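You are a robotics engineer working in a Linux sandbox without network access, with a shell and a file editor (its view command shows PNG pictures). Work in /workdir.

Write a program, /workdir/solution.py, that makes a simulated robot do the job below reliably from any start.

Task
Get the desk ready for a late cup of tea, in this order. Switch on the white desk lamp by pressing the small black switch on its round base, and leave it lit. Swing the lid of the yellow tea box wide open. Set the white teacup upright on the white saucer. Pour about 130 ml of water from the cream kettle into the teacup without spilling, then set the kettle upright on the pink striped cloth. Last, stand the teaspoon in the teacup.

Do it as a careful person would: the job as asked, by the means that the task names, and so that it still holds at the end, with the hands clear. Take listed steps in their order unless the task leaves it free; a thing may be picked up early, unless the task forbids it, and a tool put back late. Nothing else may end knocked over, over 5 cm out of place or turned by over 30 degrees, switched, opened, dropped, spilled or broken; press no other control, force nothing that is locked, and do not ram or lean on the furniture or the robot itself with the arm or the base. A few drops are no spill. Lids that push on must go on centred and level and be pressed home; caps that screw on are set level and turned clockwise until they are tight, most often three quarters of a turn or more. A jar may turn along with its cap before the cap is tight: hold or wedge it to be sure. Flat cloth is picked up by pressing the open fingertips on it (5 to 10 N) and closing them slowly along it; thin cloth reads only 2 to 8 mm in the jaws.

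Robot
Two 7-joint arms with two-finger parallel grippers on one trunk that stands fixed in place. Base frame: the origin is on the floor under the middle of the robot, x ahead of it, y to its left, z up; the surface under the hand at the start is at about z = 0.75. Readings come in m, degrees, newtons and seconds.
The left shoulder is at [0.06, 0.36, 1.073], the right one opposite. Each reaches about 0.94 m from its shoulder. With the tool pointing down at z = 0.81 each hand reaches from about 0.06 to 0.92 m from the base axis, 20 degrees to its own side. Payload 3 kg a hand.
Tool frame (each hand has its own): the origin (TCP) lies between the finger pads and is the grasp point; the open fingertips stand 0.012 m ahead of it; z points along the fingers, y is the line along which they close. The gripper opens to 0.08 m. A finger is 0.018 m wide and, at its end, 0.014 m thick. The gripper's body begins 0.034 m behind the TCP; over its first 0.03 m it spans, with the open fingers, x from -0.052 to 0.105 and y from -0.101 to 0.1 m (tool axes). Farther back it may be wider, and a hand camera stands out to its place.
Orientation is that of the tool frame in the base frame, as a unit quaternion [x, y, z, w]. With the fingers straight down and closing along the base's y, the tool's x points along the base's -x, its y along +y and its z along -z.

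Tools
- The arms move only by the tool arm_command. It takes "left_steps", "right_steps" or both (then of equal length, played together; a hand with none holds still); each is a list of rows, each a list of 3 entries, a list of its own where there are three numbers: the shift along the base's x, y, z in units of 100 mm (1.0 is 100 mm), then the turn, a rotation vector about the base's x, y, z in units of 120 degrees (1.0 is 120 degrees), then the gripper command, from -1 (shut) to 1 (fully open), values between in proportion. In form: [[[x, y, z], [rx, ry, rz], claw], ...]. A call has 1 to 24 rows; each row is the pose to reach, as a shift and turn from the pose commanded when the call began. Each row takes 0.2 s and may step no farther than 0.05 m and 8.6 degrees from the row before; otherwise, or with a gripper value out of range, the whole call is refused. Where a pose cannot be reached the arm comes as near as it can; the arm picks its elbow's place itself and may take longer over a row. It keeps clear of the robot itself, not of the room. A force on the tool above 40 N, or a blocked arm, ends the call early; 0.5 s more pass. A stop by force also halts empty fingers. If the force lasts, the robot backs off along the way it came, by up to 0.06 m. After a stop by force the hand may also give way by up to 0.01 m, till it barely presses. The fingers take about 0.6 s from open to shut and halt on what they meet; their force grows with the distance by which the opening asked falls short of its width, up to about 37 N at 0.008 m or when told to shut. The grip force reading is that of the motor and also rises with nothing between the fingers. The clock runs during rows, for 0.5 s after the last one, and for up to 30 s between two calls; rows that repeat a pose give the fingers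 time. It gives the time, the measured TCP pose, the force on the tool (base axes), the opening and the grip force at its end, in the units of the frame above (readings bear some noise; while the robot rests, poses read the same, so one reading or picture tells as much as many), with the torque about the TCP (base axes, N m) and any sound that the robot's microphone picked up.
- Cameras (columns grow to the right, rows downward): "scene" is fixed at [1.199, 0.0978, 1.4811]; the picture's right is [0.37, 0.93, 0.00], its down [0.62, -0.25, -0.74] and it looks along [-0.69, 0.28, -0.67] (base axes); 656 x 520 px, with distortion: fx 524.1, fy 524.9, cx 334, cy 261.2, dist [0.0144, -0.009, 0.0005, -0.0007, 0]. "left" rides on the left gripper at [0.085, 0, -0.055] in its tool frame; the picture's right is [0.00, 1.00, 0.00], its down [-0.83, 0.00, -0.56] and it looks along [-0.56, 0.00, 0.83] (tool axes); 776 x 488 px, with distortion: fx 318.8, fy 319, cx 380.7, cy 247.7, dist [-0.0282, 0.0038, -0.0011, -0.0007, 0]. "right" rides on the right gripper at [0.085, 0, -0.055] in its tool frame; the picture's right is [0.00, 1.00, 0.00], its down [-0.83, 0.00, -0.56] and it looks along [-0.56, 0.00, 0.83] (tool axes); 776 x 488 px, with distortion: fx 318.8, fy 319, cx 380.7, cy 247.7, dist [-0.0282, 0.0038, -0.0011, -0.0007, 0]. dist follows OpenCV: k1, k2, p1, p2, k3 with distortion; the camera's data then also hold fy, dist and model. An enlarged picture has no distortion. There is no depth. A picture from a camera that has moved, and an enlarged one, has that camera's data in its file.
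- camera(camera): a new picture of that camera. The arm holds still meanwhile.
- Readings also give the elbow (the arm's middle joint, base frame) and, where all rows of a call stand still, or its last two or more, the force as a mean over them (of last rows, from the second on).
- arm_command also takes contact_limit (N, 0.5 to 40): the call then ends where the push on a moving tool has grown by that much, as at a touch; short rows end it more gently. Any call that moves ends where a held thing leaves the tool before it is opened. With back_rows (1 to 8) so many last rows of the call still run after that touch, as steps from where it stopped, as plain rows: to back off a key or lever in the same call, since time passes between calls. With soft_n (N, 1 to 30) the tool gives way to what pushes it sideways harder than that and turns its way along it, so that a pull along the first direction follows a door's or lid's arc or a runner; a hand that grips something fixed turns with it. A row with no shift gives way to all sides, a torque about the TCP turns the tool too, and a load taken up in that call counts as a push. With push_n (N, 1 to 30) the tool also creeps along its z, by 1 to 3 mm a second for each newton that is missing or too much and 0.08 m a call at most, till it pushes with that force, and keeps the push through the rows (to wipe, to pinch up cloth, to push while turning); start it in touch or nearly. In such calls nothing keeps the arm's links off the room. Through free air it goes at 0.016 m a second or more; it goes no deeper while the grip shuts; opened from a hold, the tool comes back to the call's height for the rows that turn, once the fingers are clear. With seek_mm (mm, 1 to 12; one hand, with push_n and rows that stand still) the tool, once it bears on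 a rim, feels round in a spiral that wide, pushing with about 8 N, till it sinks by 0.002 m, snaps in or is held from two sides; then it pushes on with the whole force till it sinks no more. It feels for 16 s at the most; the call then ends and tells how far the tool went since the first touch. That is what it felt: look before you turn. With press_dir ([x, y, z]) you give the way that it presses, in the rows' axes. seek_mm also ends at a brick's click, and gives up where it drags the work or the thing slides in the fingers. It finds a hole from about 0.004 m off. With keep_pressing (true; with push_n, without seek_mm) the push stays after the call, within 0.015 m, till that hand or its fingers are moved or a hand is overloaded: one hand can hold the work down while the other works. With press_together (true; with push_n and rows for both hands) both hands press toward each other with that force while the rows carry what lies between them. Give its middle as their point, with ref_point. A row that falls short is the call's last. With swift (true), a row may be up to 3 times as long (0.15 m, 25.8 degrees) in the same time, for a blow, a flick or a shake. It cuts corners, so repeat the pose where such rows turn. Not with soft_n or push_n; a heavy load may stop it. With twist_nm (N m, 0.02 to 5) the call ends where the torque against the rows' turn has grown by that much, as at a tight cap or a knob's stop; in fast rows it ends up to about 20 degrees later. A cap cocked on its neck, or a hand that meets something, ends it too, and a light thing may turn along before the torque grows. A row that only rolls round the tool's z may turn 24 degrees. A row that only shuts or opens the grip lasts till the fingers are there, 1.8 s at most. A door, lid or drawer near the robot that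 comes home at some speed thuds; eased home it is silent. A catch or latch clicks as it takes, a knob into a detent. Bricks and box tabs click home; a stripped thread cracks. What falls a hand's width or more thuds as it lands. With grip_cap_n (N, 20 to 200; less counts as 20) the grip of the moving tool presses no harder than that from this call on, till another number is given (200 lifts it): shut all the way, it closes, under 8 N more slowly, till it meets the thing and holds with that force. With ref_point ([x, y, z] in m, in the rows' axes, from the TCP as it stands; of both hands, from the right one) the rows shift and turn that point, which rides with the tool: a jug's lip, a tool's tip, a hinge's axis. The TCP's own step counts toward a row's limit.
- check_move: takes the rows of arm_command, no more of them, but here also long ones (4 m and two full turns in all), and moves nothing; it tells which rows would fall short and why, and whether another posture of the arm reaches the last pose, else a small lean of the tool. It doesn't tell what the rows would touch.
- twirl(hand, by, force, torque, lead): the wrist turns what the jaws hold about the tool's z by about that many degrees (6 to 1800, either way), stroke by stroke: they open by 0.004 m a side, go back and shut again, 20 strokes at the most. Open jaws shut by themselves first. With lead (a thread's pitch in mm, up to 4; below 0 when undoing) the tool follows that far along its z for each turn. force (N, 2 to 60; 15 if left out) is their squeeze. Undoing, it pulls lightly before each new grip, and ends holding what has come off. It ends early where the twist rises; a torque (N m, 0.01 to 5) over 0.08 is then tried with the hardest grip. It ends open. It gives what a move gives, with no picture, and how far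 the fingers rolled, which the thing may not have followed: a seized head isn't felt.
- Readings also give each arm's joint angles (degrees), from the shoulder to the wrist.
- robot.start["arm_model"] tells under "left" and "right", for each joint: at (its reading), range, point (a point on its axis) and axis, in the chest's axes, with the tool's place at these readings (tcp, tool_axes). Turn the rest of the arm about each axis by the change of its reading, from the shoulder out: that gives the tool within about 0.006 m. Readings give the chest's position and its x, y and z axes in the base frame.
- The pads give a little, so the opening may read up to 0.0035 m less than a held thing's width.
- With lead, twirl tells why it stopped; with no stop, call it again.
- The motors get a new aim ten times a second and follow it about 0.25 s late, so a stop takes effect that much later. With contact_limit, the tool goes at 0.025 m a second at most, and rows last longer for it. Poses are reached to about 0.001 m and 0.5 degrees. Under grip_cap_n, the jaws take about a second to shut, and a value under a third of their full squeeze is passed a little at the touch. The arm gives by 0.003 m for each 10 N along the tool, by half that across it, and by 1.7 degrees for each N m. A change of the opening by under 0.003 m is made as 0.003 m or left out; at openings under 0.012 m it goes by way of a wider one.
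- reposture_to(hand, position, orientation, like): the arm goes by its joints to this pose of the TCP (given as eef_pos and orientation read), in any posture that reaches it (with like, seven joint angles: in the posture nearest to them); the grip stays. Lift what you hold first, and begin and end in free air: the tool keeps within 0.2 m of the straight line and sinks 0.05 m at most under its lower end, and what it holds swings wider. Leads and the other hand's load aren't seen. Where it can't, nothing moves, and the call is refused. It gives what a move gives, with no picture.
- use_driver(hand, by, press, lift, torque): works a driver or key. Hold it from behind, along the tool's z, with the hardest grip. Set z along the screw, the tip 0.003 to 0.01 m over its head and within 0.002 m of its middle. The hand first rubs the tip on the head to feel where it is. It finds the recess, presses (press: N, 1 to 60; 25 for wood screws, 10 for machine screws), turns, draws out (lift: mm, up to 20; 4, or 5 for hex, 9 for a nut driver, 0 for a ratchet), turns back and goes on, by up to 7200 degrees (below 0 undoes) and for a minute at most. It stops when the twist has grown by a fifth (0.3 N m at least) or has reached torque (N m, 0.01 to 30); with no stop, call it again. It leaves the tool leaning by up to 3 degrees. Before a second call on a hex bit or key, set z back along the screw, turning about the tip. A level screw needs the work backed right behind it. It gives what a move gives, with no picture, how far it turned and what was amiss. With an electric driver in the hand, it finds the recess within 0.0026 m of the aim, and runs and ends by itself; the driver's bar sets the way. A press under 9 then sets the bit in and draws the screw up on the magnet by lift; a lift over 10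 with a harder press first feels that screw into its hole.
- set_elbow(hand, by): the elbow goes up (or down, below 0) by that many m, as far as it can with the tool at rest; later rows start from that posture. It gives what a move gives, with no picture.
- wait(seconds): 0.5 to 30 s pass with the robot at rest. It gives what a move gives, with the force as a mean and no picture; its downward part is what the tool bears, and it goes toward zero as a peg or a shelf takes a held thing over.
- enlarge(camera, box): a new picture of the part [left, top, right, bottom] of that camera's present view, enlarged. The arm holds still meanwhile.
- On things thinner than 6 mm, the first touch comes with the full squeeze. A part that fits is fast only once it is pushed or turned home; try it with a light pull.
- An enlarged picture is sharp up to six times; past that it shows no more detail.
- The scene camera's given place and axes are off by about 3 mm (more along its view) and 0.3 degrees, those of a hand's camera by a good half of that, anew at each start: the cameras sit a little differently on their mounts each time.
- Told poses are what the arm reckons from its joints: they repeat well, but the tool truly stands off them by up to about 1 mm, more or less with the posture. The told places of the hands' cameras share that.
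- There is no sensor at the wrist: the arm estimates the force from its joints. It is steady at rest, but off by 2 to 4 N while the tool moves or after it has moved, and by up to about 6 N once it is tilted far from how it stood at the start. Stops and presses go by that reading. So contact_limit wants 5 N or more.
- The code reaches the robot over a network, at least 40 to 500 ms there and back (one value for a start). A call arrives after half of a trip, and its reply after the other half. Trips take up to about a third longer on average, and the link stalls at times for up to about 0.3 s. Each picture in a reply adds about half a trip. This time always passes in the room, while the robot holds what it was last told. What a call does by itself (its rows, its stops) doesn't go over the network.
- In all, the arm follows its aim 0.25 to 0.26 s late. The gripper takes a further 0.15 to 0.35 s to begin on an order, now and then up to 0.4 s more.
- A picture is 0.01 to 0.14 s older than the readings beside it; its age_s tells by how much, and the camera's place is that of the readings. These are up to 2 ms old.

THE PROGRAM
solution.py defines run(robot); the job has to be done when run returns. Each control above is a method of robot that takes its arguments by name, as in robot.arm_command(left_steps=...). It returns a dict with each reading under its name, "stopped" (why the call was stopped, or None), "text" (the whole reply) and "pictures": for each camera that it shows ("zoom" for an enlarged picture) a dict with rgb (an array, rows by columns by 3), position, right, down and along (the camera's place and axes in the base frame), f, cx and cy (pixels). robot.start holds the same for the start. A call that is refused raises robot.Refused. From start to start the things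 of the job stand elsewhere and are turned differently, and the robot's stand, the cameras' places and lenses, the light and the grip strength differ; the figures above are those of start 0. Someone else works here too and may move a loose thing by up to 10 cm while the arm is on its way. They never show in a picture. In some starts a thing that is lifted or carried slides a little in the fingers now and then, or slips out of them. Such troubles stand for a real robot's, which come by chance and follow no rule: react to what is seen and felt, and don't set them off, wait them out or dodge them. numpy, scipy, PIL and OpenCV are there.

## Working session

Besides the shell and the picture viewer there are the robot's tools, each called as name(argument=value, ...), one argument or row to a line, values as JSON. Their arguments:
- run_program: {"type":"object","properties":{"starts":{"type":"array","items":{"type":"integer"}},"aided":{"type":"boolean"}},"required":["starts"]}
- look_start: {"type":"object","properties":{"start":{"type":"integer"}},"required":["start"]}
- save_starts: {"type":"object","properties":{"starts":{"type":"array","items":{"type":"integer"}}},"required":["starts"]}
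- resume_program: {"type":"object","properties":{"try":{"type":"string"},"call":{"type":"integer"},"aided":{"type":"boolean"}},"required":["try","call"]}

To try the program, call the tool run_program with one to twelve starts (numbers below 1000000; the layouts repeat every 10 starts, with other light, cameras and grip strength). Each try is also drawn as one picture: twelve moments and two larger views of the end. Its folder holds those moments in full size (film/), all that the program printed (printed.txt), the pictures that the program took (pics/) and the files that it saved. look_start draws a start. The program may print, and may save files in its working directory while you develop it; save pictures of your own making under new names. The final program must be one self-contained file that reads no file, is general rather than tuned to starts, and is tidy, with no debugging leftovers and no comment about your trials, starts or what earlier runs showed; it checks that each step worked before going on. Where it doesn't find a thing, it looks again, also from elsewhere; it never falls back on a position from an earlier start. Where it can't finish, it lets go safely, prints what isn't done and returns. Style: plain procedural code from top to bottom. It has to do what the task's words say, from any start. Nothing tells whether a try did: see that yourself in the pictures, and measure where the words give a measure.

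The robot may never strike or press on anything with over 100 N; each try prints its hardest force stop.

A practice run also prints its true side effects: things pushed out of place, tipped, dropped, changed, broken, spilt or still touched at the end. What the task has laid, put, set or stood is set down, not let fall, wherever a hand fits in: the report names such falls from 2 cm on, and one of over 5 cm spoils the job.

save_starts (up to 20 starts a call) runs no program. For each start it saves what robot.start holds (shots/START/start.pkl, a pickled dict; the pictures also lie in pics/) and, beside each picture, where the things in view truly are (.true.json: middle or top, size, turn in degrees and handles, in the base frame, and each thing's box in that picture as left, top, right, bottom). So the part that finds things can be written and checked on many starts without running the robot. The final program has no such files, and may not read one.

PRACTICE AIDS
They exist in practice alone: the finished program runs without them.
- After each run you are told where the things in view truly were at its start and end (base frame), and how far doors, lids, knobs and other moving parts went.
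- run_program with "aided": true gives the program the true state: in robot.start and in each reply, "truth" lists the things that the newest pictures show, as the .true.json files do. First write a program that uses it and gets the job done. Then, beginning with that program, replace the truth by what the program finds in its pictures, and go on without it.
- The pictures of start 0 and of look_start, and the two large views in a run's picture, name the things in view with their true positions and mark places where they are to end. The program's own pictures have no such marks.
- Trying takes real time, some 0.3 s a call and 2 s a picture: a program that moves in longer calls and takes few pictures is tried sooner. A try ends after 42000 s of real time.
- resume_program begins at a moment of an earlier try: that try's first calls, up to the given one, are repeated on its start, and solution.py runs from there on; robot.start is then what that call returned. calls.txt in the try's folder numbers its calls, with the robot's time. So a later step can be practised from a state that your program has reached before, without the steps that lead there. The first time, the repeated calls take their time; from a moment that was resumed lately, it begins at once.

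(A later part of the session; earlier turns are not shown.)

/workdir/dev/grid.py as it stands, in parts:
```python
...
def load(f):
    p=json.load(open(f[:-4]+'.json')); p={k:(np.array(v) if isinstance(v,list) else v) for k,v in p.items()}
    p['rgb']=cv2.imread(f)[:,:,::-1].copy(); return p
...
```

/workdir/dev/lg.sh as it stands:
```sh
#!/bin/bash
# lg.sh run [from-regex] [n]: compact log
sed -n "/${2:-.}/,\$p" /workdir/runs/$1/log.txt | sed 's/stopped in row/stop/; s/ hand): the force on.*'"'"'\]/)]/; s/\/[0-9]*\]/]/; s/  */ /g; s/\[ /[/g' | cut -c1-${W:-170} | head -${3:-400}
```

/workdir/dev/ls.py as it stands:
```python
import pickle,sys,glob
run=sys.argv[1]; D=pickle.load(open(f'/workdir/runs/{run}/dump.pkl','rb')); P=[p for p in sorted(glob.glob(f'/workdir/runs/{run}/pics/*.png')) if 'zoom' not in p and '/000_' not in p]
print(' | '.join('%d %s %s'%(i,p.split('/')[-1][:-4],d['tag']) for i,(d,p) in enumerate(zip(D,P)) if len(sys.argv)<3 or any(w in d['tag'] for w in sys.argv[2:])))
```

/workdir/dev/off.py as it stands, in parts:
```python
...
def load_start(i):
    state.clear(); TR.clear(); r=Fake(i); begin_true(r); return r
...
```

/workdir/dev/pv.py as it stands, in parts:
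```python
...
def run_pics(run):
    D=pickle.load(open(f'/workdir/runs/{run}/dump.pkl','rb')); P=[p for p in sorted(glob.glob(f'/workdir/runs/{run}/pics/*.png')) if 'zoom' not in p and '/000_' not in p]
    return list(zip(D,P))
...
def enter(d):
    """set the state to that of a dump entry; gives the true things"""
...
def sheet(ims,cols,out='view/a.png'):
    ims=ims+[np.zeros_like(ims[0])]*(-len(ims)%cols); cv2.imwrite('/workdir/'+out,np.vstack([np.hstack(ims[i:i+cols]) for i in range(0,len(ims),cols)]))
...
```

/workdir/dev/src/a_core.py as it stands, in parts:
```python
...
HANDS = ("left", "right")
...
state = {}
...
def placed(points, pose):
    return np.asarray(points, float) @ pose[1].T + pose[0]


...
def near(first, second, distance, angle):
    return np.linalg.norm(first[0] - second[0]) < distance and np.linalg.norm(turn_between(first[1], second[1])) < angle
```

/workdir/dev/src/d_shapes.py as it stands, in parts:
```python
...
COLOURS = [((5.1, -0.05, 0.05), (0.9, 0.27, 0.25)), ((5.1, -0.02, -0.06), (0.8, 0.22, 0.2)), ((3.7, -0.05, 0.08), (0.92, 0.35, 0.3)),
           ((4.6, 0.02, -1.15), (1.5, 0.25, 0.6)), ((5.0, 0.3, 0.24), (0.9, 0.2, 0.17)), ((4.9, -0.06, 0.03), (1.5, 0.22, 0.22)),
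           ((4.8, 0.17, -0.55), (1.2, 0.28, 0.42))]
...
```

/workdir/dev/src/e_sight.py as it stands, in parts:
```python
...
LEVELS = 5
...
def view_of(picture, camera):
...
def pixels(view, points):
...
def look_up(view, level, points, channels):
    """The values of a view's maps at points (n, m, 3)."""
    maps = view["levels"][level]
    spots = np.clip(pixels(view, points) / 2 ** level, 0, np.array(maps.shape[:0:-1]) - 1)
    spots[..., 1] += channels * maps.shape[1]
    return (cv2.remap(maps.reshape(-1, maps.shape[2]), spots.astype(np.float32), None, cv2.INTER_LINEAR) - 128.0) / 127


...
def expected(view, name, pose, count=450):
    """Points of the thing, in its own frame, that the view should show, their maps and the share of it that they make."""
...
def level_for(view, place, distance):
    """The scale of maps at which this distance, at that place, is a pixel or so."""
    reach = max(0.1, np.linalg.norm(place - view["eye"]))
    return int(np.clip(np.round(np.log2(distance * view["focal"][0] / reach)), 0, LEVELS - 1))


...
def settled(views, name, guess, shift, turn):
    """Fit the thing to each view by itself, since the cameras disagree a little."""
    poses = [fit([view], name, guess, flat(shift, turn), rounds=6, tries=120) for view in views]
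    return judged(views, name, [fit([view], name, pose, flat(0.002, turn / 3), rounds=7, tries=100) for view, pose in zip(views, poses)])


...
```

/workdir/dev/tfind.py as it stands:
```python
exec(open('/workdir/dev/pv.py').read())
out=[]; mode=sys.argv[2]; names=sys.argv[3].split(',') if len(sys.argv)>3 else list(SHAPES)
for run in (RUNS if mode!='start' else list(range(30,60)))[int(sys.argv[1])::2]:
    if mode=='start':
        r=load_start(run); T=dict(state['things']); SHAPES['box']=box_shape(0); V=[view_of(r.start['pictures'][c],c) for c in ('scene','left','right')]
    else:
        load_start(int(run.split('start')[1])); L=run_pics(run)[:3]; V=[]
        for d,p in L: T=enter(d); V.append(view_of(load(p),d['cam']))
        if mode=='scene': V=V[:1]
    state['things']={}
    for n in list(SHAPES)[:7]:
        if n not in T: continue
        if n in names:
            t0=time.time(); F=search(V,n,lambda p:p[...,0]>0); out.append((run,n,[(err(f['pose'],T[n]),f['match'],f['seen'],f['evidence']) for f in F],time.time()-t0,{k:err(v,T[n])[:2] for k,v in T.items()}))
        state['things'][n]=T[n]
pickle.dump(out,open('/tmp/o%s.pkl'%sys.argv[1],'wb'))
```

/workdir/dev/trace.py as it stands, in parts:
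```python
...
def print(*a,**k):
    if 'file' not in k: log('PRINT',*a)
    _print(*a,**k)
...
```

```bash
cd /workdir; W=130 bash dev/lg.sh 032_start47 "POUR THE" 22; python3 dev/ls.py 032_start47 "look_closely kettle" | cut -c1-300; W=130 bash dev/lg.sh 032_start42 "SET THE CUP" 60;  python3 dev/ls.py 032_start42 "look_closely cup" | cut -c1-900
```

```text
[157] POUR THE WATER
[157] plan get at the kettle left ease 0.87 cost 0.33
[176] close kettle [2 1 0] m 1.08 s 0.72
[178] close kettle [1 1 0] m 1.20 s 0.71
[183] grasped kettle w 0.0241
[191] close kettle [0 0 0] m 0.82 s 0.75
[196] plan get at the kettle right ease 1.00 cost 0.50 clear 0.014
[207] close kettle MISS [0 0 0] m 0.54 s 0.86
[213] plan get at the kettle right ease 1.00 cost 0.58 clear 0.014
[230] close kettle MISS [0 0 0] m 0.48 s 0.86
[236] plan get at the kettle right ease 1.00 cost 0.58 clear 0.014
[251] close kettle MISS [0 0 0] m 0.40 s 0.85
[258] plan get at the kettle right ease 1.00 cost 0.66 clear 0.014
[273] close kettle MISS [0 0 0] m 0.36 s 0.86
[279] plan get at the kettle right ease 1.00 cost 0.79 clear 0.014
[294] close kettle MISS [0 0 0] m 0.30 s 0.86
[299] PRINT Trouble while trying to pour the water: the kettle was never where it had been seen.
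[299] POUR THE WATER
[299] plan get at the kettle right ease 1.00 cost 0.58 clear 0.014
[320] close kettle MISS [0 0 0] m 0.23 s 0.86
[326] plan get at the kettle right ease 1.00 cost 0.52 clear 0.014
[340] close kettle MISS [0 0 0] m 0.23 s 0.85
29 094_left look_closely kettle | 30 096_left look_closely kettle | 31 104_left look_closely kettle | 32 111_right look_closely kettle | 36 121_right look_closely kettle | 40 131_right look_closely kettle | 44 141_right look_closely kettle | 48 151_right look_closely kettle | 55 164_right look_close
[126] SET THE CUP ON THE SAUCER
[126] locate cup thorough True [0 3 -102] m 0.75 s 1.23
[126] plan get at the cup right ease 0.59 cost 0.30
[143] close cup [3 2 -102] m 0.59 s 1.00
[146] close cup MISS [3 2 -102] m 0.29 s 0.87
[155] locate cup True [3 2 -102] m 0.66 s 1.23
[155] locate box True [-10 1 0] m 0.91 s 1.46
[155] locate cup thorough True [3 2 -101] m 0.66 s 1.23
[155] plan get at the cup right ease 0.62 cost 0.33
[172] close cup MISS [3 2 -101] m 0.42 s 0.98
[178] locate cup True [3 2 -102] m 0.56 s 1.23
[178] locate box True [-10 1 0] m 0.91 s 1.46
[178] locate cup thorough True [3 2 -102] m 0.56 s 1.23
[178] plan get at the cup right ease 0.60 cost 0.38
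[196] close cup MISS [3 2 -102] m 0.49 s 1.00
[202] locate cup False [3 2 -102] m 0.46 s 1.23
[202] locate box True [-10 1 0] m 0.92 s 1.46
[202] locate cup thorough False [3 2 -102] m 0.48 s 1.23
[214] locate cup thorough False [3 2 -102] m 0.48 s 1.00
[220] SEEK cup True
[220] plan get at the cup right ease 0.63 cost 0.32
[233] close cup MISS [3 2 -2] m 0.33 s 0.98
[239] locate box True [-10 1 0] m 0.91 s 1.46
[239] locate cup thorough False [3 2 -2] m 0.41 s 1.23
[255] locate cup thorough False [3 2 -2] m 0.18 s 1.00
[270] SEEK cup True
[270] plan get at the cup right ease 0.64 cost 0.47
[281] close cup MISS [3 2 -2] m 0.24 s 0.99
[287] locate box True [-10 1 0] m 0.92 s 1.46
[287] locate cup thorough True [3 2 -119] m 0.81 s 1.23
[287] PRINT Trouble while trying to set the cup on the saucer: the cup was never where it had been seen.
[287] locate cup False [3 2 -119] m 0.35 s 1.23
[287] locate box True [-10 1 0] m 0.92 s 1.46
[287] SET THE CUP ON THE SAUCER
[287] locate cup thorough True [3 2 -111] m 0.81 s 1.23
[287] plan get at the cup left ease 0.63 cost 0.34
[310] close cup [4 2 0] m 1.19 s 0.98
[316] locate box True [-10 1 0] m 0.92 s 1.46
[316] locate cup thorough False [4 2 0] m 0.35 s 1.23
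[326] SEEK cup True
[326] plan get at the cup right ease 0.57 cost 0.36
[337] close cup MISS [4 2 0] m 0.25 s 0.98
[343] locate box True [-10 1 0] m 0.91 s 1.46
[343] locate cup thorough False [4 2 0] m 0.30 s 1.23
[353] SEEK cup True
[353] plan get at the cup right ease 0.64 cost 0.43
[367] close cup MISS [4 2 0] m 0.21 s 0.98
[374] locate box True [-10 1 0] m 0.91 s 1.46
[374] locate cup thorough False [4 2 0] m 0.25 s 1.23
[384] SEEK cup True
[384] plan get at the cup right ease 0.59 cost 0.40
[395] close cup MISS [4 2 0] m 0.19 s 0.96
[400] locate box True [-10 1 0] m 0.92 s 1.46
[400] locate cup thorough True [4 2 -112] m 0.81 s 1.23
[400] plan get at the cup right ease 0.63 cost 0.42
[417] close cup MISS [4 2 -112] m 0.18 s 0.98
[423] locate cup False [4 2 -112] m 0.18 s 1.23
[423] locate box True [-10 1 0] m 0.93 s 1.46
[423] locate cup thorough False [4 2 -112] m 0.18 s 1.23
[434] locate cup thorough False [4 2 -112] m 0.16 s 1.00
15 065_right look_closely cup | 16 067_right look_closely cup | 20 080_right look_closely cup | 24 091_right look_closely cup | 30 109_right look_closely cup | 36 132_right look_closely cup | 43 146_left look_closely cup | 48 159_right look_closely cup | 53 172_right look_closely cup | 58 185_right look_closely cup | 62 194_right look_closely cup | 74 228_left look_closely cup | 75 230_left look_closely cup | 79 241_left look_closely cup | 83 250_right look_closely cup | 91 279_left look_closely cup | 95 289_right look_closely cup | 102 301_left look_closely cup | 109 324_right look_closely cup | 113 333_left look_closely cup | 114 335_left look_closely cup | 126 359_left look_closely cup
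```

```bash
cd /workdir; cat > /tmp/t.py <<'E'
exec(open('/workdir/dev/pv.py').read())
ims=[]
for run,st,idx,name in (('032_start47',47,(29,32,36),'kettle'),('032_start42',42,(15,16,20,43,48),'cup')):
    load_start(st); L=run_pics(run)
    for i in idx:
        d,p=L[i]; T=enter(d)
        for h in HANDS: state[h]['mount']=d['arms'][h]['mount']
        pic=load(p); v=view_of(pic,d['cam']); s=settled([v],name,T[name],0.003,0.03); P=s['poses'][0]
        pts,ch,sh=expected(v,name,P); val=look_up(v,level_for(v,P[0],0.001),placed(pts,P)[None],ch)[0]
        px=np.round(pixels(v,placed(pts,P))).astype(int); tn=v['tones'][px[:,1],px[:,0]]
        print(run,i,d['cam'],'m %.2f'%s['match'],'edges %.2f'%val[ch<12].mean(),[(int(k-12),round(float(val[ch==k].mean()),2),np.median(tn[ch==k],axis=0).round(2).tolist()) for k in set(ch[ch>=12])], 'all',np.median(v['tones'].reshape(-1,3),axis=0).round(2))
        ims.append(cv2.resize(pic['rgb'][:,:,::-1],(485,305)))
sheet(ims,4)
E
python3 /tmp/t.py
```

```text
032_start47 29 left m 1.08 edges 0.39 [(1, 0.71, [4.78000020980835, 0.009999999776482582, -0.17000000178813934]), (2, 0.82, [4.070000171661377, -0.11999999731779099, 0.11999999731779099])] all [ 4.9  -0.1   0.08]
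032_start47 32 right m 0.54 edges 0.28 [(1, 0.67, [4.570000171661377, 0.05000000074505806, -0.10999999940395355]), (2, 0.65, [4.03000020980835, -0.019999999552965164, 0.07000000029802322])] all [ 4.76 -0.03  0.04]
032_start47 36 right m 0.57 edges 0.28 [(1, 0.71, [4.619999885559082, 0.05999999865889549, -0.10000000149011612]), (2, 0.65, [3.990000009536743, -0.019999999552965164, 0.05999999865889549])] all [ 4.78 -0.03  0.04]
032_start42 15 right m 0.44 edges 0.54 [(0, 0.5, [4.980000019073486, 0.15000000596046448, -0.07999999821186066])] all [ 4.63  0.11 -0.09]
032_start42 16 right m 0.10 edges 0.45 [(0, 0.39, [4.889999866485596, 0.17000000178813934, -0.10000000149011612])] all [ 4.64  0.14 -0.11]
032_start42 20 right m 0.49 edges 0.55 [(0, 0.51, [4.929999828338623, 0.15000000596046448, -0.07000000029802322])] all [ 4.62  0.11 -0.09]
032_start42 43 left m 1.19 edges 0.51 [(0, 0.77, [5.210000038146973, 0.05000000074505806, -0.03999999910593033])] all [ 4.85  0.02 -0.04]
032_start42 48 right m 0.56 edges 0.56 [(0, 0.53, [4.949999809265137, 0.14000000059604645, -0.07000000029802322])] all [ 4.57  0.1  -0.08]
```

View /workdir/view/a.png

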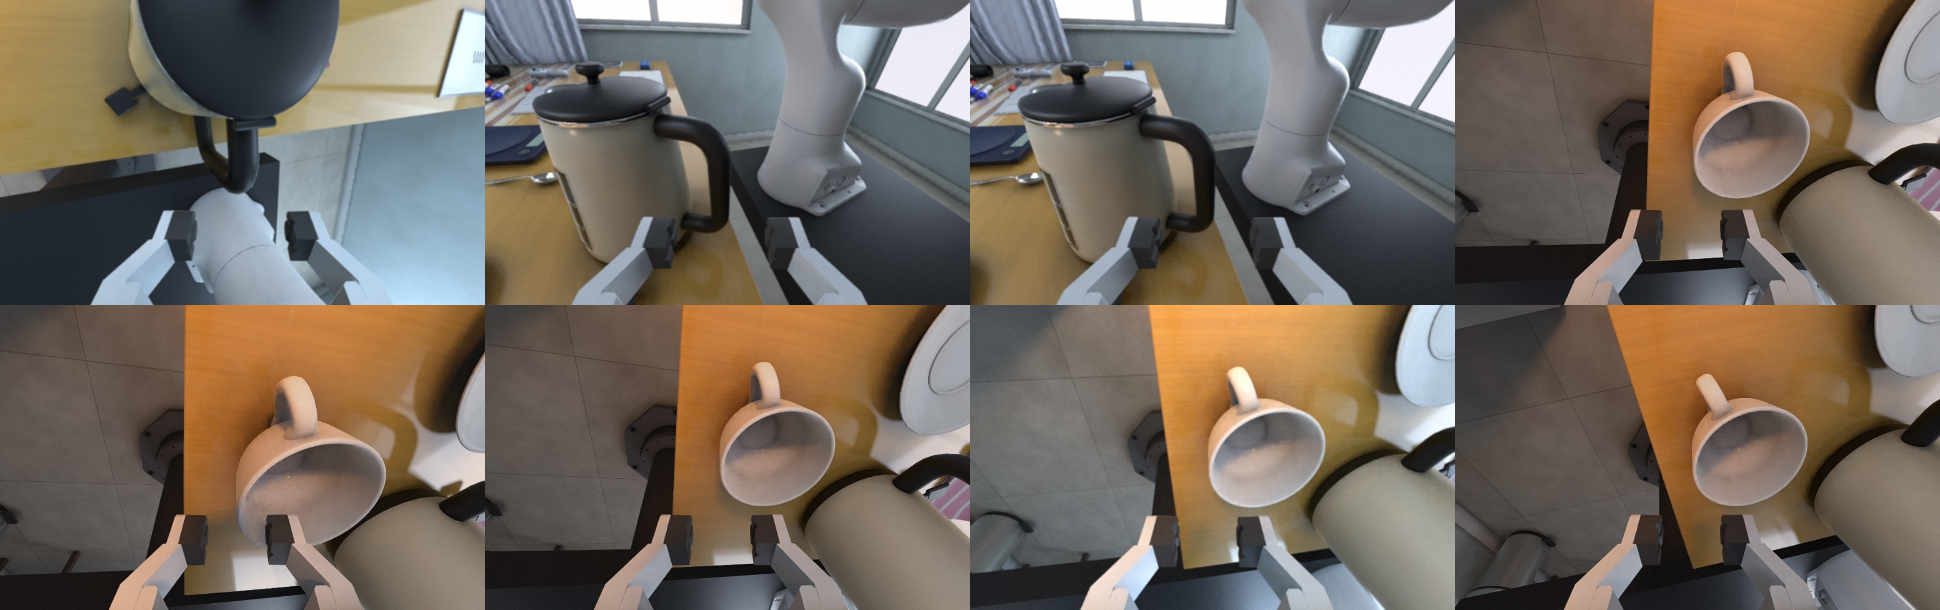

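```bash
cd /workdir; cat > dev/tones.py <<'E'
exec(open('/workdir/dev/pv.py').read())
import sys
_v=view_of
edge_maps=lambda t: np.zeros((0,*t.shape[:2]),np.float32); LEVELS=0; COL=COLOURS; COLOURS=[]
out=[]
runs=[r.split('/')[3] for r in sorted(glob.glob('/workdir/runs/0[23][0289]_start*/dump.pkl'))]
for run in runs[int(sys.argv[1])::2]:
    load_start(int(run.split('start')[1])); L=run_pics(run); n=0
    for i,(d,p) in enumerate(L[:75]):
        if d['cam'] not in p: break
        T=enter(d)
        for h in HANDS: state[h]['mount']=d['arms'][h].get('mount',np.zeros(3))
        v=view_of(load(p),d['cam']); rec=dict(run=run,i=i,cam=d['cam'],tag=d['tag'],all=np.median(v['tones'][::4,::4].reshape(-1,3),axis=0))
        def tn(points):
            px=np.clip(np.round(pixels(v,points)).astype(int),0,v['size']-1); return v['tones'][px[:,1],px[:,0]]
        if d['cam']!='scene':
            w=d['arms'][d['cam']]['width']/2
            rec['fingers']=np.median(tn(placed([[0.009,s*(w+y),z] for s in(-1,1) for y,z in ((0.012,-0.008),(0.015,-0.012),(0.017,-0.015),(0.019,-0.018))],v['tool'])),axis=0)
        for name in ('cup','saucer','kettle','spoon','cloth','box'):
            if name not in T or name in (state['left']['holds'],state['right']['holds']): continue
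            if name=='spoon' and d['truth']['teaspoon']['tilt']>15: continue
            pts,ch,sh=expected(v,name,T[name],200)
            if sh<0.4: continue
            for k in set(ch[ch>=12]):
                if (ch==k).sum()>6: rec[name,int(k-12)]=(tn(placed(pts[ch==k],T[name])),np.linalg.norm(v['eye']-T[name][0]))
        out.append(rec)
pickle.dump(out,open('/workdir/dev/tones%s.pkl'%sys.argv[1],'wb'))
E
time (python3 dev/tones.py 0 & python3 dev/tones.py 1; wait) 2>&1 | tail -5
```

```text
real	1m8.962s
user	1m26.739s
sys	0m7.918s
```

```bash
cd /workdir; cat > /tmp/t.py <<'E'
import pickle,numpy as np,cv2
R=pickle.load(open('dev/tones0.pkl','rb'))+pickle.load(open('dev/tones1.pkl','rb'))
print(len(R))
F=np.array([r['fingers'] for r in R if 'fingers' in r]); print('fingers',np.median(F,0).round(2),F.std(0).round(3))
first={}
for r in R:
    if 'fingers' in r: first.setdefault((r['run'],r['cam']),r['fingers'])
G=np.array(list(first.values())); print('first',np.median(G,0).round(2),G.std(0).round(3))
keys=sorted({k for r in R for k in r if isinstance(k,tuple)})
im=np.full((3*420,4*420,3),255,np.uint8)
for n,k in enumerate(keys):
    rs=[r for r in R if k in r and 'fingers' in r]; M=np.array([np.median(r[k][0],0) for r in rs]); f=np.array([r['fingers'] for r in rs]); g=np.array([first[r['run'],r['cam']] for r in rs]); near=np.array([r[k][1]<0.3 for r in rs])
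    if len(M)==0: continue
    print(k,len(M),np.median(M,0).round(2),'sd',M.std(0).round(3),'-fingers',(M-f).std(0).round(3),'-first',(M-g).std(0).round(3),'| near',near.sum(),M[near].std(0).round(3),(M-f)[near].std(0).round(3))
    o=np.array([n%4*420+210,n//4*420+210]); cv2.putText(im,str(k),(o[0]-200,o[1]-190),0,0.6,(0,0,0),1); cv2.line(im,(o[0]-200,o[1]),(o[0]+200,o[1]),(200,200,200)); cv2.line(im,(o[0],o[1]-200),(o[0],o[1]+200),(200,200,200))
    for r in R:
        if k in r:
            m=np.median(r[k][0],0); q=np.clip(m[1:]*[1,-1]*(400 if k[1] not in(3,6) else 150),-205,205)
            cv2.circle(im,tuple((o+q).astype(int).tolist()),1,(255,0,0) if r['cam']=='scene' else (0,0,255) if r[k][1]<0.3 else (0,150,0),-1)
cv2.imwrite('view/a.png',im)
E
python3 /tmp/t.py
```

```text
2330
fingers [ 5.21 -0.1   0.08] [0.287 0.059 0.042]
first [ 5.08 -0.14  0.08] [0.369 0.044 0.032]
('box', 0) 205 [ 5.35  0.05 -0.02] sd [0.164 0.099 0.087] -fingers [0.361 0.091 0.082] -first [0.402 0.104 0.087] | near 41 [0.085 0.034 0.022] [0.047 0.031 0.025]
('box', 3) 739 [ 4.56  0.09 -1.07] sd [0.16  0.066 0.194] -fingers [0.405 0.079 0.185] -first [0.413 0.083 0.184] | near 60 [0.22  0.045 0.129] [0.149 0.064 0.145]
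('cloth', 4) 474 [4.99 0.24 0.2 ] sd [0.113 0.083 0.049] -fingers [0.282 0.079 0.055] -first [0.354 0.062 0.06 ] | near 2 [0.021 0.    0.001] [0.002 0.    0.003]
('cup', 0) 752 [ 4.84 -0.05  0.03] sd [0.156 0.065 0.047] -fingers [0.278 0.074 0.053] -first [0.337 0.078 0.06 ] | near 184 [0.185 0.081 0.058] [0.193 0.05  0.038]
('kettle', 1) 722 [ 4.96 -0.01 -0.05] sd [0.243 0.05  0.07 ] -fingers [0.22  0.048 0.074] -first [0.279 0.06  0.075] | near 62 [0.168 0.033 0.029] [0.12  0.025 0.026]
('kettle', 2) 713 [ 4.07 -0.07  0.07] sd [0.233 0.062 0.09 ] -fingers [0.471 0.065 0.093] -first [0.485 0.07  0.093] | near 67 [0.136 0.035 0.033] [0.131 0.026 0.026]
('saucer', 0) 956 [ 5.14 -0.07  0.05] sd [0.2   0.029 0.021] -fingers [0.332 0.06  0.038] -first [0.41  0.041 0.03 ] | near 274 [0.177 0.026 0.018] [0.175 0.052 0.04 ]
('spoon', 5) 748 [ 4.92 -0.01 -0.03] sd [0.16  0.052 0.083] -fingers [0.284 0.08  0.097] -first [0.342 0.075 0.097] | near 156 [0.246 0.039 0.035] [0.237 0.04  0.044]
('spoon', 6) 748 [ 4.87  0.08 -0.25] sd [0.185 0.047 0.117] -fingers [0.284 0.06  0.126] -first [0.355 0.06  0.125] | near 156 [0.25  0.063 0.142] [0.219 0.067 0.144]
```

View /workdir/view/a.png

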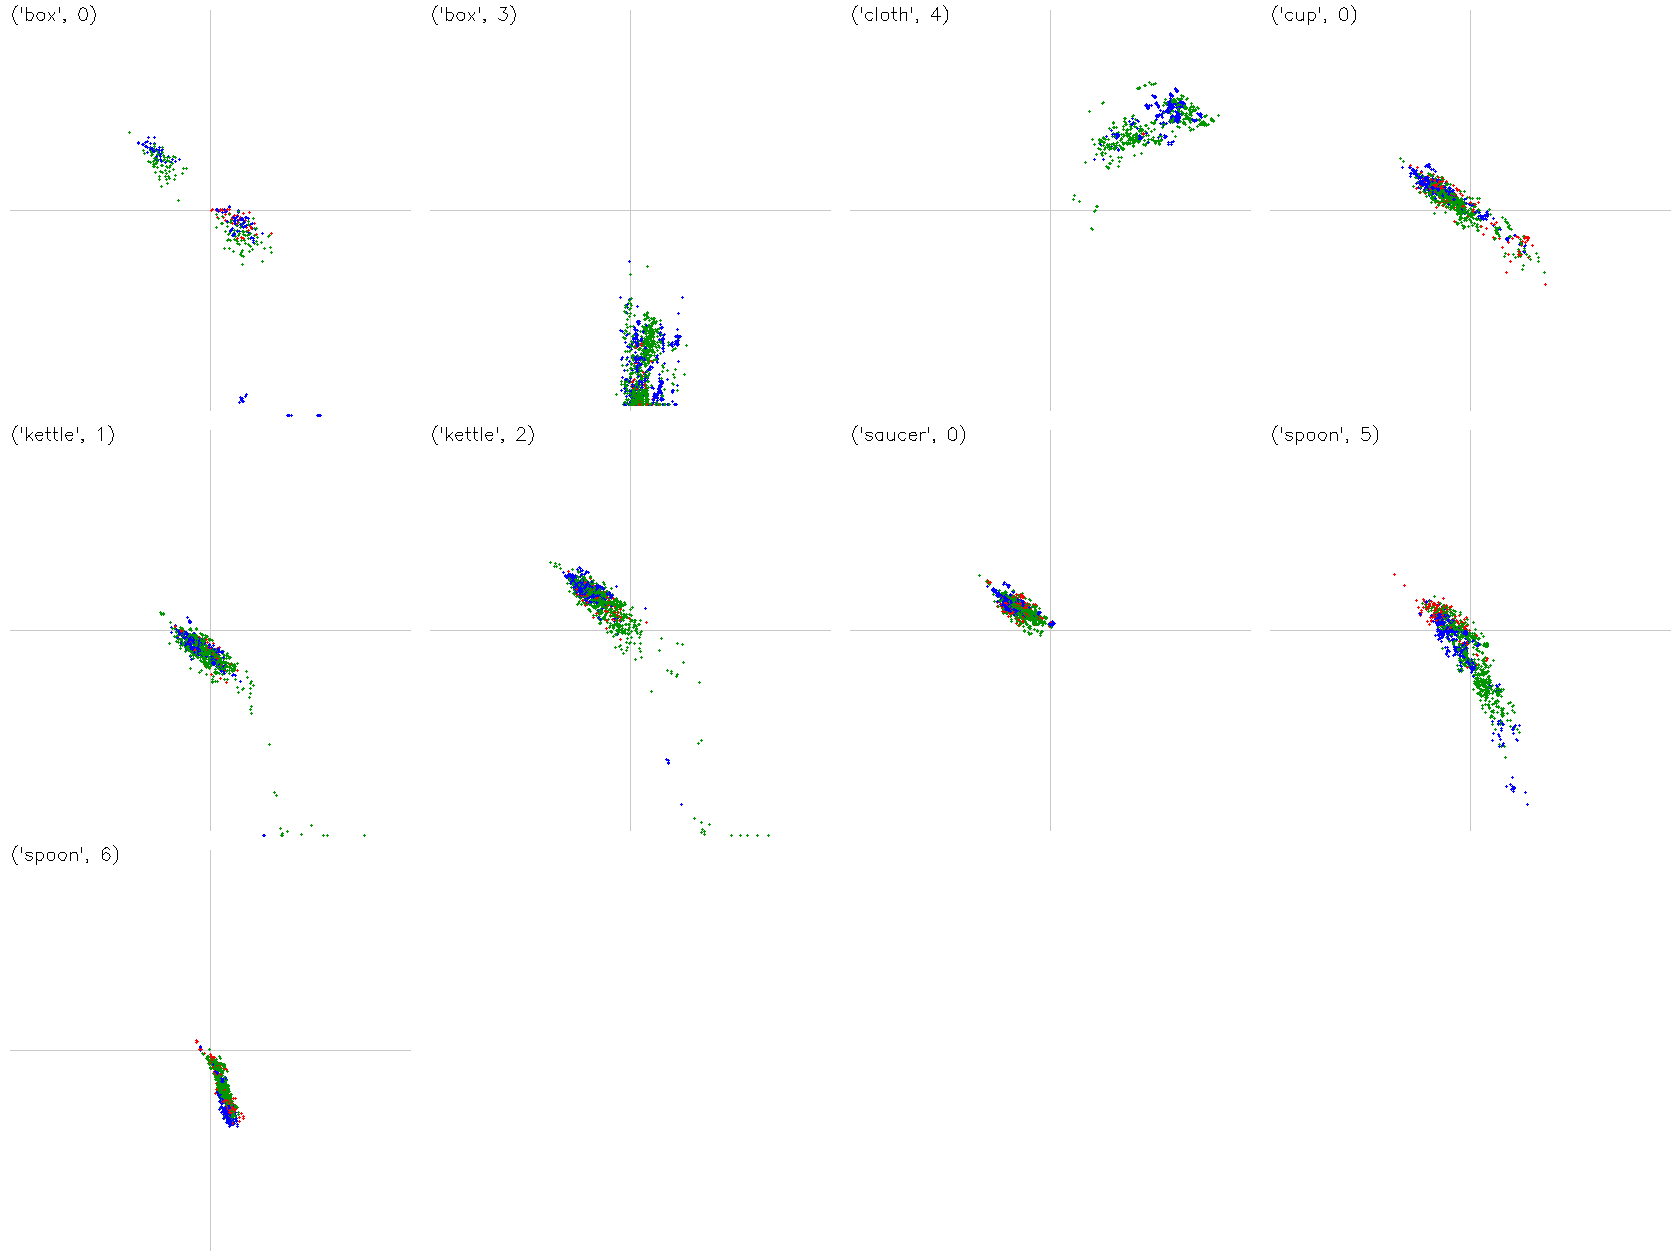

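```bash
cd /workdir; cat > /tmp/t.py <<'E'
import pickle,numpy as np
np.set_printoptions(linewidth=200,suppress=True,precision=2)
R=pickle.load(open('dev/tones0.pkl','rb'))+pickle.load(open('dev/tones1.pkl','rb'))
A=np.array([[1,0,0],[0,0.8,-0.6],[0,0.6,0.8]])
keys=sorted({k for r in R for k in r if isinstance(k,tuple)})
OLD=[((5.1, -0.05, 0.05), (0.9, 0.27, 0.25)), ((5.1, -0.02, -0.06), (0.8, 0.22, 0.2)), ((3.7, -0.05, 0.08), (0.92, 0.35, 0.3)),((4.6, 0.02, -1.15), (1.5, 0.25, 0.6)), ((5.0, 0.3, 0.24), (0.9, 0.2, 0.17)), ((4.9, -0.06, 0.03), (1.5, 0.22, 0.22)),((4.8, 0.17, -0.55), (1.2, 0.28, 0.42))]
NEW={0:((5.05,-0.02,0.0),(0.95,0.42,0.17)),1:((4.95,0.04,-0.05),(0.9,0.33,0.15)),2:((3.8,-0.06,0.01),(0.95,0.42,0.25)),5:((4.9,-0.04,-0.01),(1.5,0.3,0.2)),4:((5.0,0.1,0.36),(0.9,0.27,0.18))}
val=lambda t,c: 1/(1+(((t-c[0])/c[1])**2).sum(1)**2)
for k in keys:
    for near in (0,1):
        L=[r[k][0] for r in R if k in r and (r[k][1]<0.3)==near and r['run']!='032_start40']
        if len(L)<5: continue
        P=np.vstack(L)@A.T; q=np.percentile(P,[3,25,50,75,97],axis=0).T
        o=np.percentile([val(t,OLD[k[1]]).mean() for t in L],[0.5,5,50]); n=np.percentile([val(t@A.T,NEW[k[1]]).mean() for t in L],[0.5,5,50]) if k[1] in NEW else ''
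        print(k,'near' if near else 'far ',*q,'old',o,'new',n)
W=[r['spoon',6][0] for r in R if ('spoon',6) in r]
for c in NEW: print('wood as',c,np.percentile([val(t,OLD[c]).mean() for t in W],[10,50,90]),np.percentile([val(t@A.T,NEW[c]).mean() for t in W],[10,50,90]))
E
python3 /tmp/t.py; cat dev/tfind.sh dev/tclose.sh; cat dev/tclose.py
```

```text
('box', 0) far  [4.81 5.11 5.27 5.42 5.55] [-0.25 -0.16  0.06  0.13  0.53] [-0.48 -0.05  0.01  0.04  0.1 ] old [0.   0.05 0.72] new [0.   0.06 0.82]
('box', 0) near [5.01 5.32 5.44 5.52 5.59] [-0.    0.03  0.06  0.11  0.31] [-0.29 -0.    0.02  0.06  0.11] old [0.54 0.64 0.77] new [0.74 0.79 0.85]
('box', 3) far  [4.03 4.39 4.59 4.76 5.09] [0.01 0.51 0.72 0.87 1.07] [-1.03 -0.93 -0.78 -0.51  0.  ] old [0.26 0.4  0.63] new 
('box', 3) near [3.84 4.39 4.51 4.65 5.11] [0.33 0.69 0.79 0.84 0.96] [-1.03 -0.99 -0.93 -0.83 -0.23] old [0.67 0.68 0.88] new 
('cloth', 4) far  [4.69 4.91 5.01 5.11 5.3 ] [-0.12  0.    0.08  0.11  0.19] [-0.02  0.14  0.32  0.4   0.44] old [0.14 0.51 0.71] new [0.15 0.55 0.72]
('cup', 0) far  [4.38 4.7  4.88 5.05 5.28] [-0.17 -0.11 -0.07  0.01  0.24] [-0.09 -0.02 -0.01  0.    0.02] old [0.45 0.63 0.91] new [0.76 0.84 0.95]
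('cup', 0) near [4.32 4.71 4.92 5.09 5.35] [-0.15 -0.1  -0.07  0.02  0.27] [-0.06 -0.02 -0.    0.01  0.03] old [0.45 0.53 0.9 ] new [0.63 0.79 0.94]
('kettle', 1) far  [4.34 4.76 5.01 5.19 5.38] [-0.07 -0.02  0.01  0.06  0.16] [-0.1  -0.07 -0.05 -0.04 -0.02] old [0.64 0.76 0.93] new [0.76 0.86 0.96]
('kettle', 1) near [4.5  4.82 4.98 5.12 5.3 ] [-0.08 -0.01  0.03  0.07  0.17] [-0.11 -0.07 -0.05 -0.04 -0.01] old [0.76 0.82 0.93] new [0.89 0.92 0.97]
('kettle', 2) far  [3.52 3.81 4.02 4.36 4.99] [-0.21 -0.16 -0.12 -0.    0.3 ] [-0.19 -0.02  0.01  0.03  0.06] old [0.48 0.56 0.77] new [0.56 0.66 0.83]
('kettle', 2) near [3.46 3.74 3.95 4.24 5.03] [-0.21 -0.15 -0.1   0.03  0.3 ] [-0.17 -0.03  0.01  0.02  0.05] old [0.56 0.62 0.76] new [0.63 0.69 0.82]
('saucer', 0) far  [4.51 5.   5.21 5.32 5.47] [-0.16 -0.12 -0.1  -0.06  0.14] [-0.09 -0.02 -0.    0.    0.02] old [0.78 0.85 0.95] new [0.81 0.88 0.96]
('saucer', 0) near [4.62 5.06 5.22 5.33 5.49] [-0.15 -0.11 -0.1  -0.07  0.02] [-0.04 -0.01 -0.    0.01  0.03] old [0.71 0.9  0.98] new [0.74 0.91 0.98]
('spoon', 5) far  [4.42 4.75 4.89 5.06 5.43] [-0.15 -0.06  0.02  0.11  0.33] [-0.24 -0.1  -0.04 -0.02  0.01] old [0.25 0.45 0.82] new [0.37 0.56 0.89]
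('spoon', 5) near [4.01 4.65 4.89 5.17 5.57] [-0.18 -0.12 -0.08 -0.01  0.29] [-0.19 -0.04 -0.02 -0.    0.03] old [0.57 0.68 0.9 ] new [0.62 0.73 0.92]
('spoon', 6) far  [4.46 4.74 4.85 4.98 5.27] [-0.03  0.13  0.25  0.34  0.42] [-0.32 -0.25 -0.18 -0.1  -0.01] old [0.25 0.37 0.74] new 
('spoon', 6) near [4.16 4.56 4.77 5.08 5.41] [-0.11  0.09  0.27  0.36  0.46] [-0.34 -0.25 -0.18 -0.06 -0.  ] old [0.12 0.32 0.66] new 
wood as 0 [0.11 0.26 0.65] [0.15 0.38 0.8 ]
wood as 1 [0.13 0.36 0.76] [0.18 0.48 0.85]
wood as 2 [0.06 0.1  0.14] [0.11 0.17 0.23]
wood as 5 [0.1  0.24 0.61] [0.15 0.37 0.76]
wood as 4 [0.01 0.01 0.03] [0.01 0.01 0.03]
cd /workdir; export OMP_NUM_THREADS=1; python3 dev/tfind.py 0 "$@" & python3 dev/tfind.py 1 "$@"; wait
python3 - <<'X'
import pickle,numpy as np
np.set_printoptions(precision=2,suppress=True,linewidth=200)
O=pickle.load(open('/tmp/o0.pkl','rb'))+pickle.load(open('/tmp/o1.pkl','rb'))
for n in dict.fromkeys(o[1] for o in O):
    A=[o for o in O if o[1]==n]; good=lambda e:np.hypot(*e[:2])<20 and (n in('saucer','cloth') or abs(e[2])<25)
    G=[o[2][0] for o in A if good(o[2][0][0])]; F=[max([f[1] for f in o[2] if np.hypot(*f[0][:2])>40 and f[2]>0.25] or [0]) for o in A]
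    print(n,'%d/%d'%(len(G),len(A)),'err',np.percentile([np.hypot(*g[0][:2]) for g in G],[50,100]).round(),'yaw',np.percentile([abs(g[0][2]) for g in G],[50,100]).round(),'match',np.percentile([g[1] for g in G],[0,10,50]),'seen %.2f'%min(g[2] for g in G),'false',np.percentile(F,[50,90,100]),'t %.1f'%np.mean([o[3] for o in A]))
    print('     high false:',[(str(o[0])[-2:],round(float(f[1]),2),round(float(f[2]),1),min((int(np.hypot(*(v-f[0][:2]))),k) for k,v in o[4].items())) for o in A for f in o[2] if np.hypot(*f[0][:2])>40 and f[2]>0.25 and f[1]>0.62][:10])
    for o in A:
        if not good(o[2][0][0]): print('    BAD',o[0],o[2][0][0].round(),np.array(o[2][0][1:]),'true:',[np.array(f[1:]) for f in o[2] if good(f[0])][:1])
X
cd /workdir; export OMP_NUM_THREADS=1; python3 dev/tclose.py 0 "$@" & python3 dev/tclose.py 1 "$@"; wait
python3 - <<'X'
import pickle,numpy as np
np.set_printoptions(precision=2,suppress=True,linewidth=200)
O=pickle.load(open('/tmp/o0.pkl','rb'))+pickle.load(open('/tmp/o1.pkl','rb'))
for n in dict.fromkeys(o[1] for o in O):
    A=[o for o in O if o[1]==n]
    for k in (0,1):
        R=np.array([o[2][k] for o in A]); ok=(R[:,0]<6)&(abs(R[:,1])<10); acc=(R[:,2]>0.5)&(R[:,3]>0.2)
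        print(n,('near','moved')[k],'ok %d/%d'%((ok&acc).sum(),len(R)),'wrong accepted',(acc&~ok).sum(),'err',np.percentile(R[ok,0],[50,90]).round(1),'match',np.percentile(R[ok,2],[0,5,50]),'seen %.2f t %.1f'%(R[ok,3].min(),R[:,4].mean()))
        for o,a,g in list(filter(lambda x:(x[1]!=x[2]) if k else not (x[1] and x[2]),zip(A,acc,ok)))[:7]: print('      ',o[0][4:-4],o[2][k][:4])
X
exec(open('/workdir/dev/pv.py').read())
out=[]; rng=np.random.default_rng(int(sys.argv[1])); names=sys.argv[2].split(',')
for run in RUNS[int(sys.argv[1])::2]:
    r=load_start(int(run.split('start')[1])); state['things']={}
    for h in HANDS: learn_mount(view_of(r.start['pictures'][h],h))
    for d,p in run_pics(run):
        n=d['tag'][6:]
        if not d['tag'].startswith('close') or n not in names: continue
        T=enter(d); v=view_of(load(p),d['cam']); g={'kettle':[.125,0,0],'lamp':SWITCH,'spoon':[-.024,0,0]}.get(n,[0,0,0])
        if d['truth'].get({'cup':'teacup'}.get(n,''),{}).get('tilt',0)>5: continue
        res=[]
        if d['arms'][d['cam']]['holds']=='spoon': continue
        for dist,turn in ((0.009,0.1),(rng.uniform(0.03,0.1),0.2)):
            state['things'][n]=standing(T[n][0]+dist*heading(rng.uniform(0,7)),yaw_of(T[n])+rng.uniform(-turn,turn)*(0.4 if n in('kettle','lamp') else 1),T[n][0][2]-DESK)
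            t0=time.time(); f=close_sighting(v,n)
            res.append((np.hypot(*(placed(g,f['pose'])-placed(g,T[n]))[:2])*1000,err(f['pose'],T[n])[2]*(n!='saucer'),f['match'],f['seen'],time.time()-t0))
        out.append((p.split('runs/')[1].replace('/pics',''),n,np.array(res)))
pickle.dump(out,open('/tmp/o%s.pkl'%sys.argv[1],'wb'))
```

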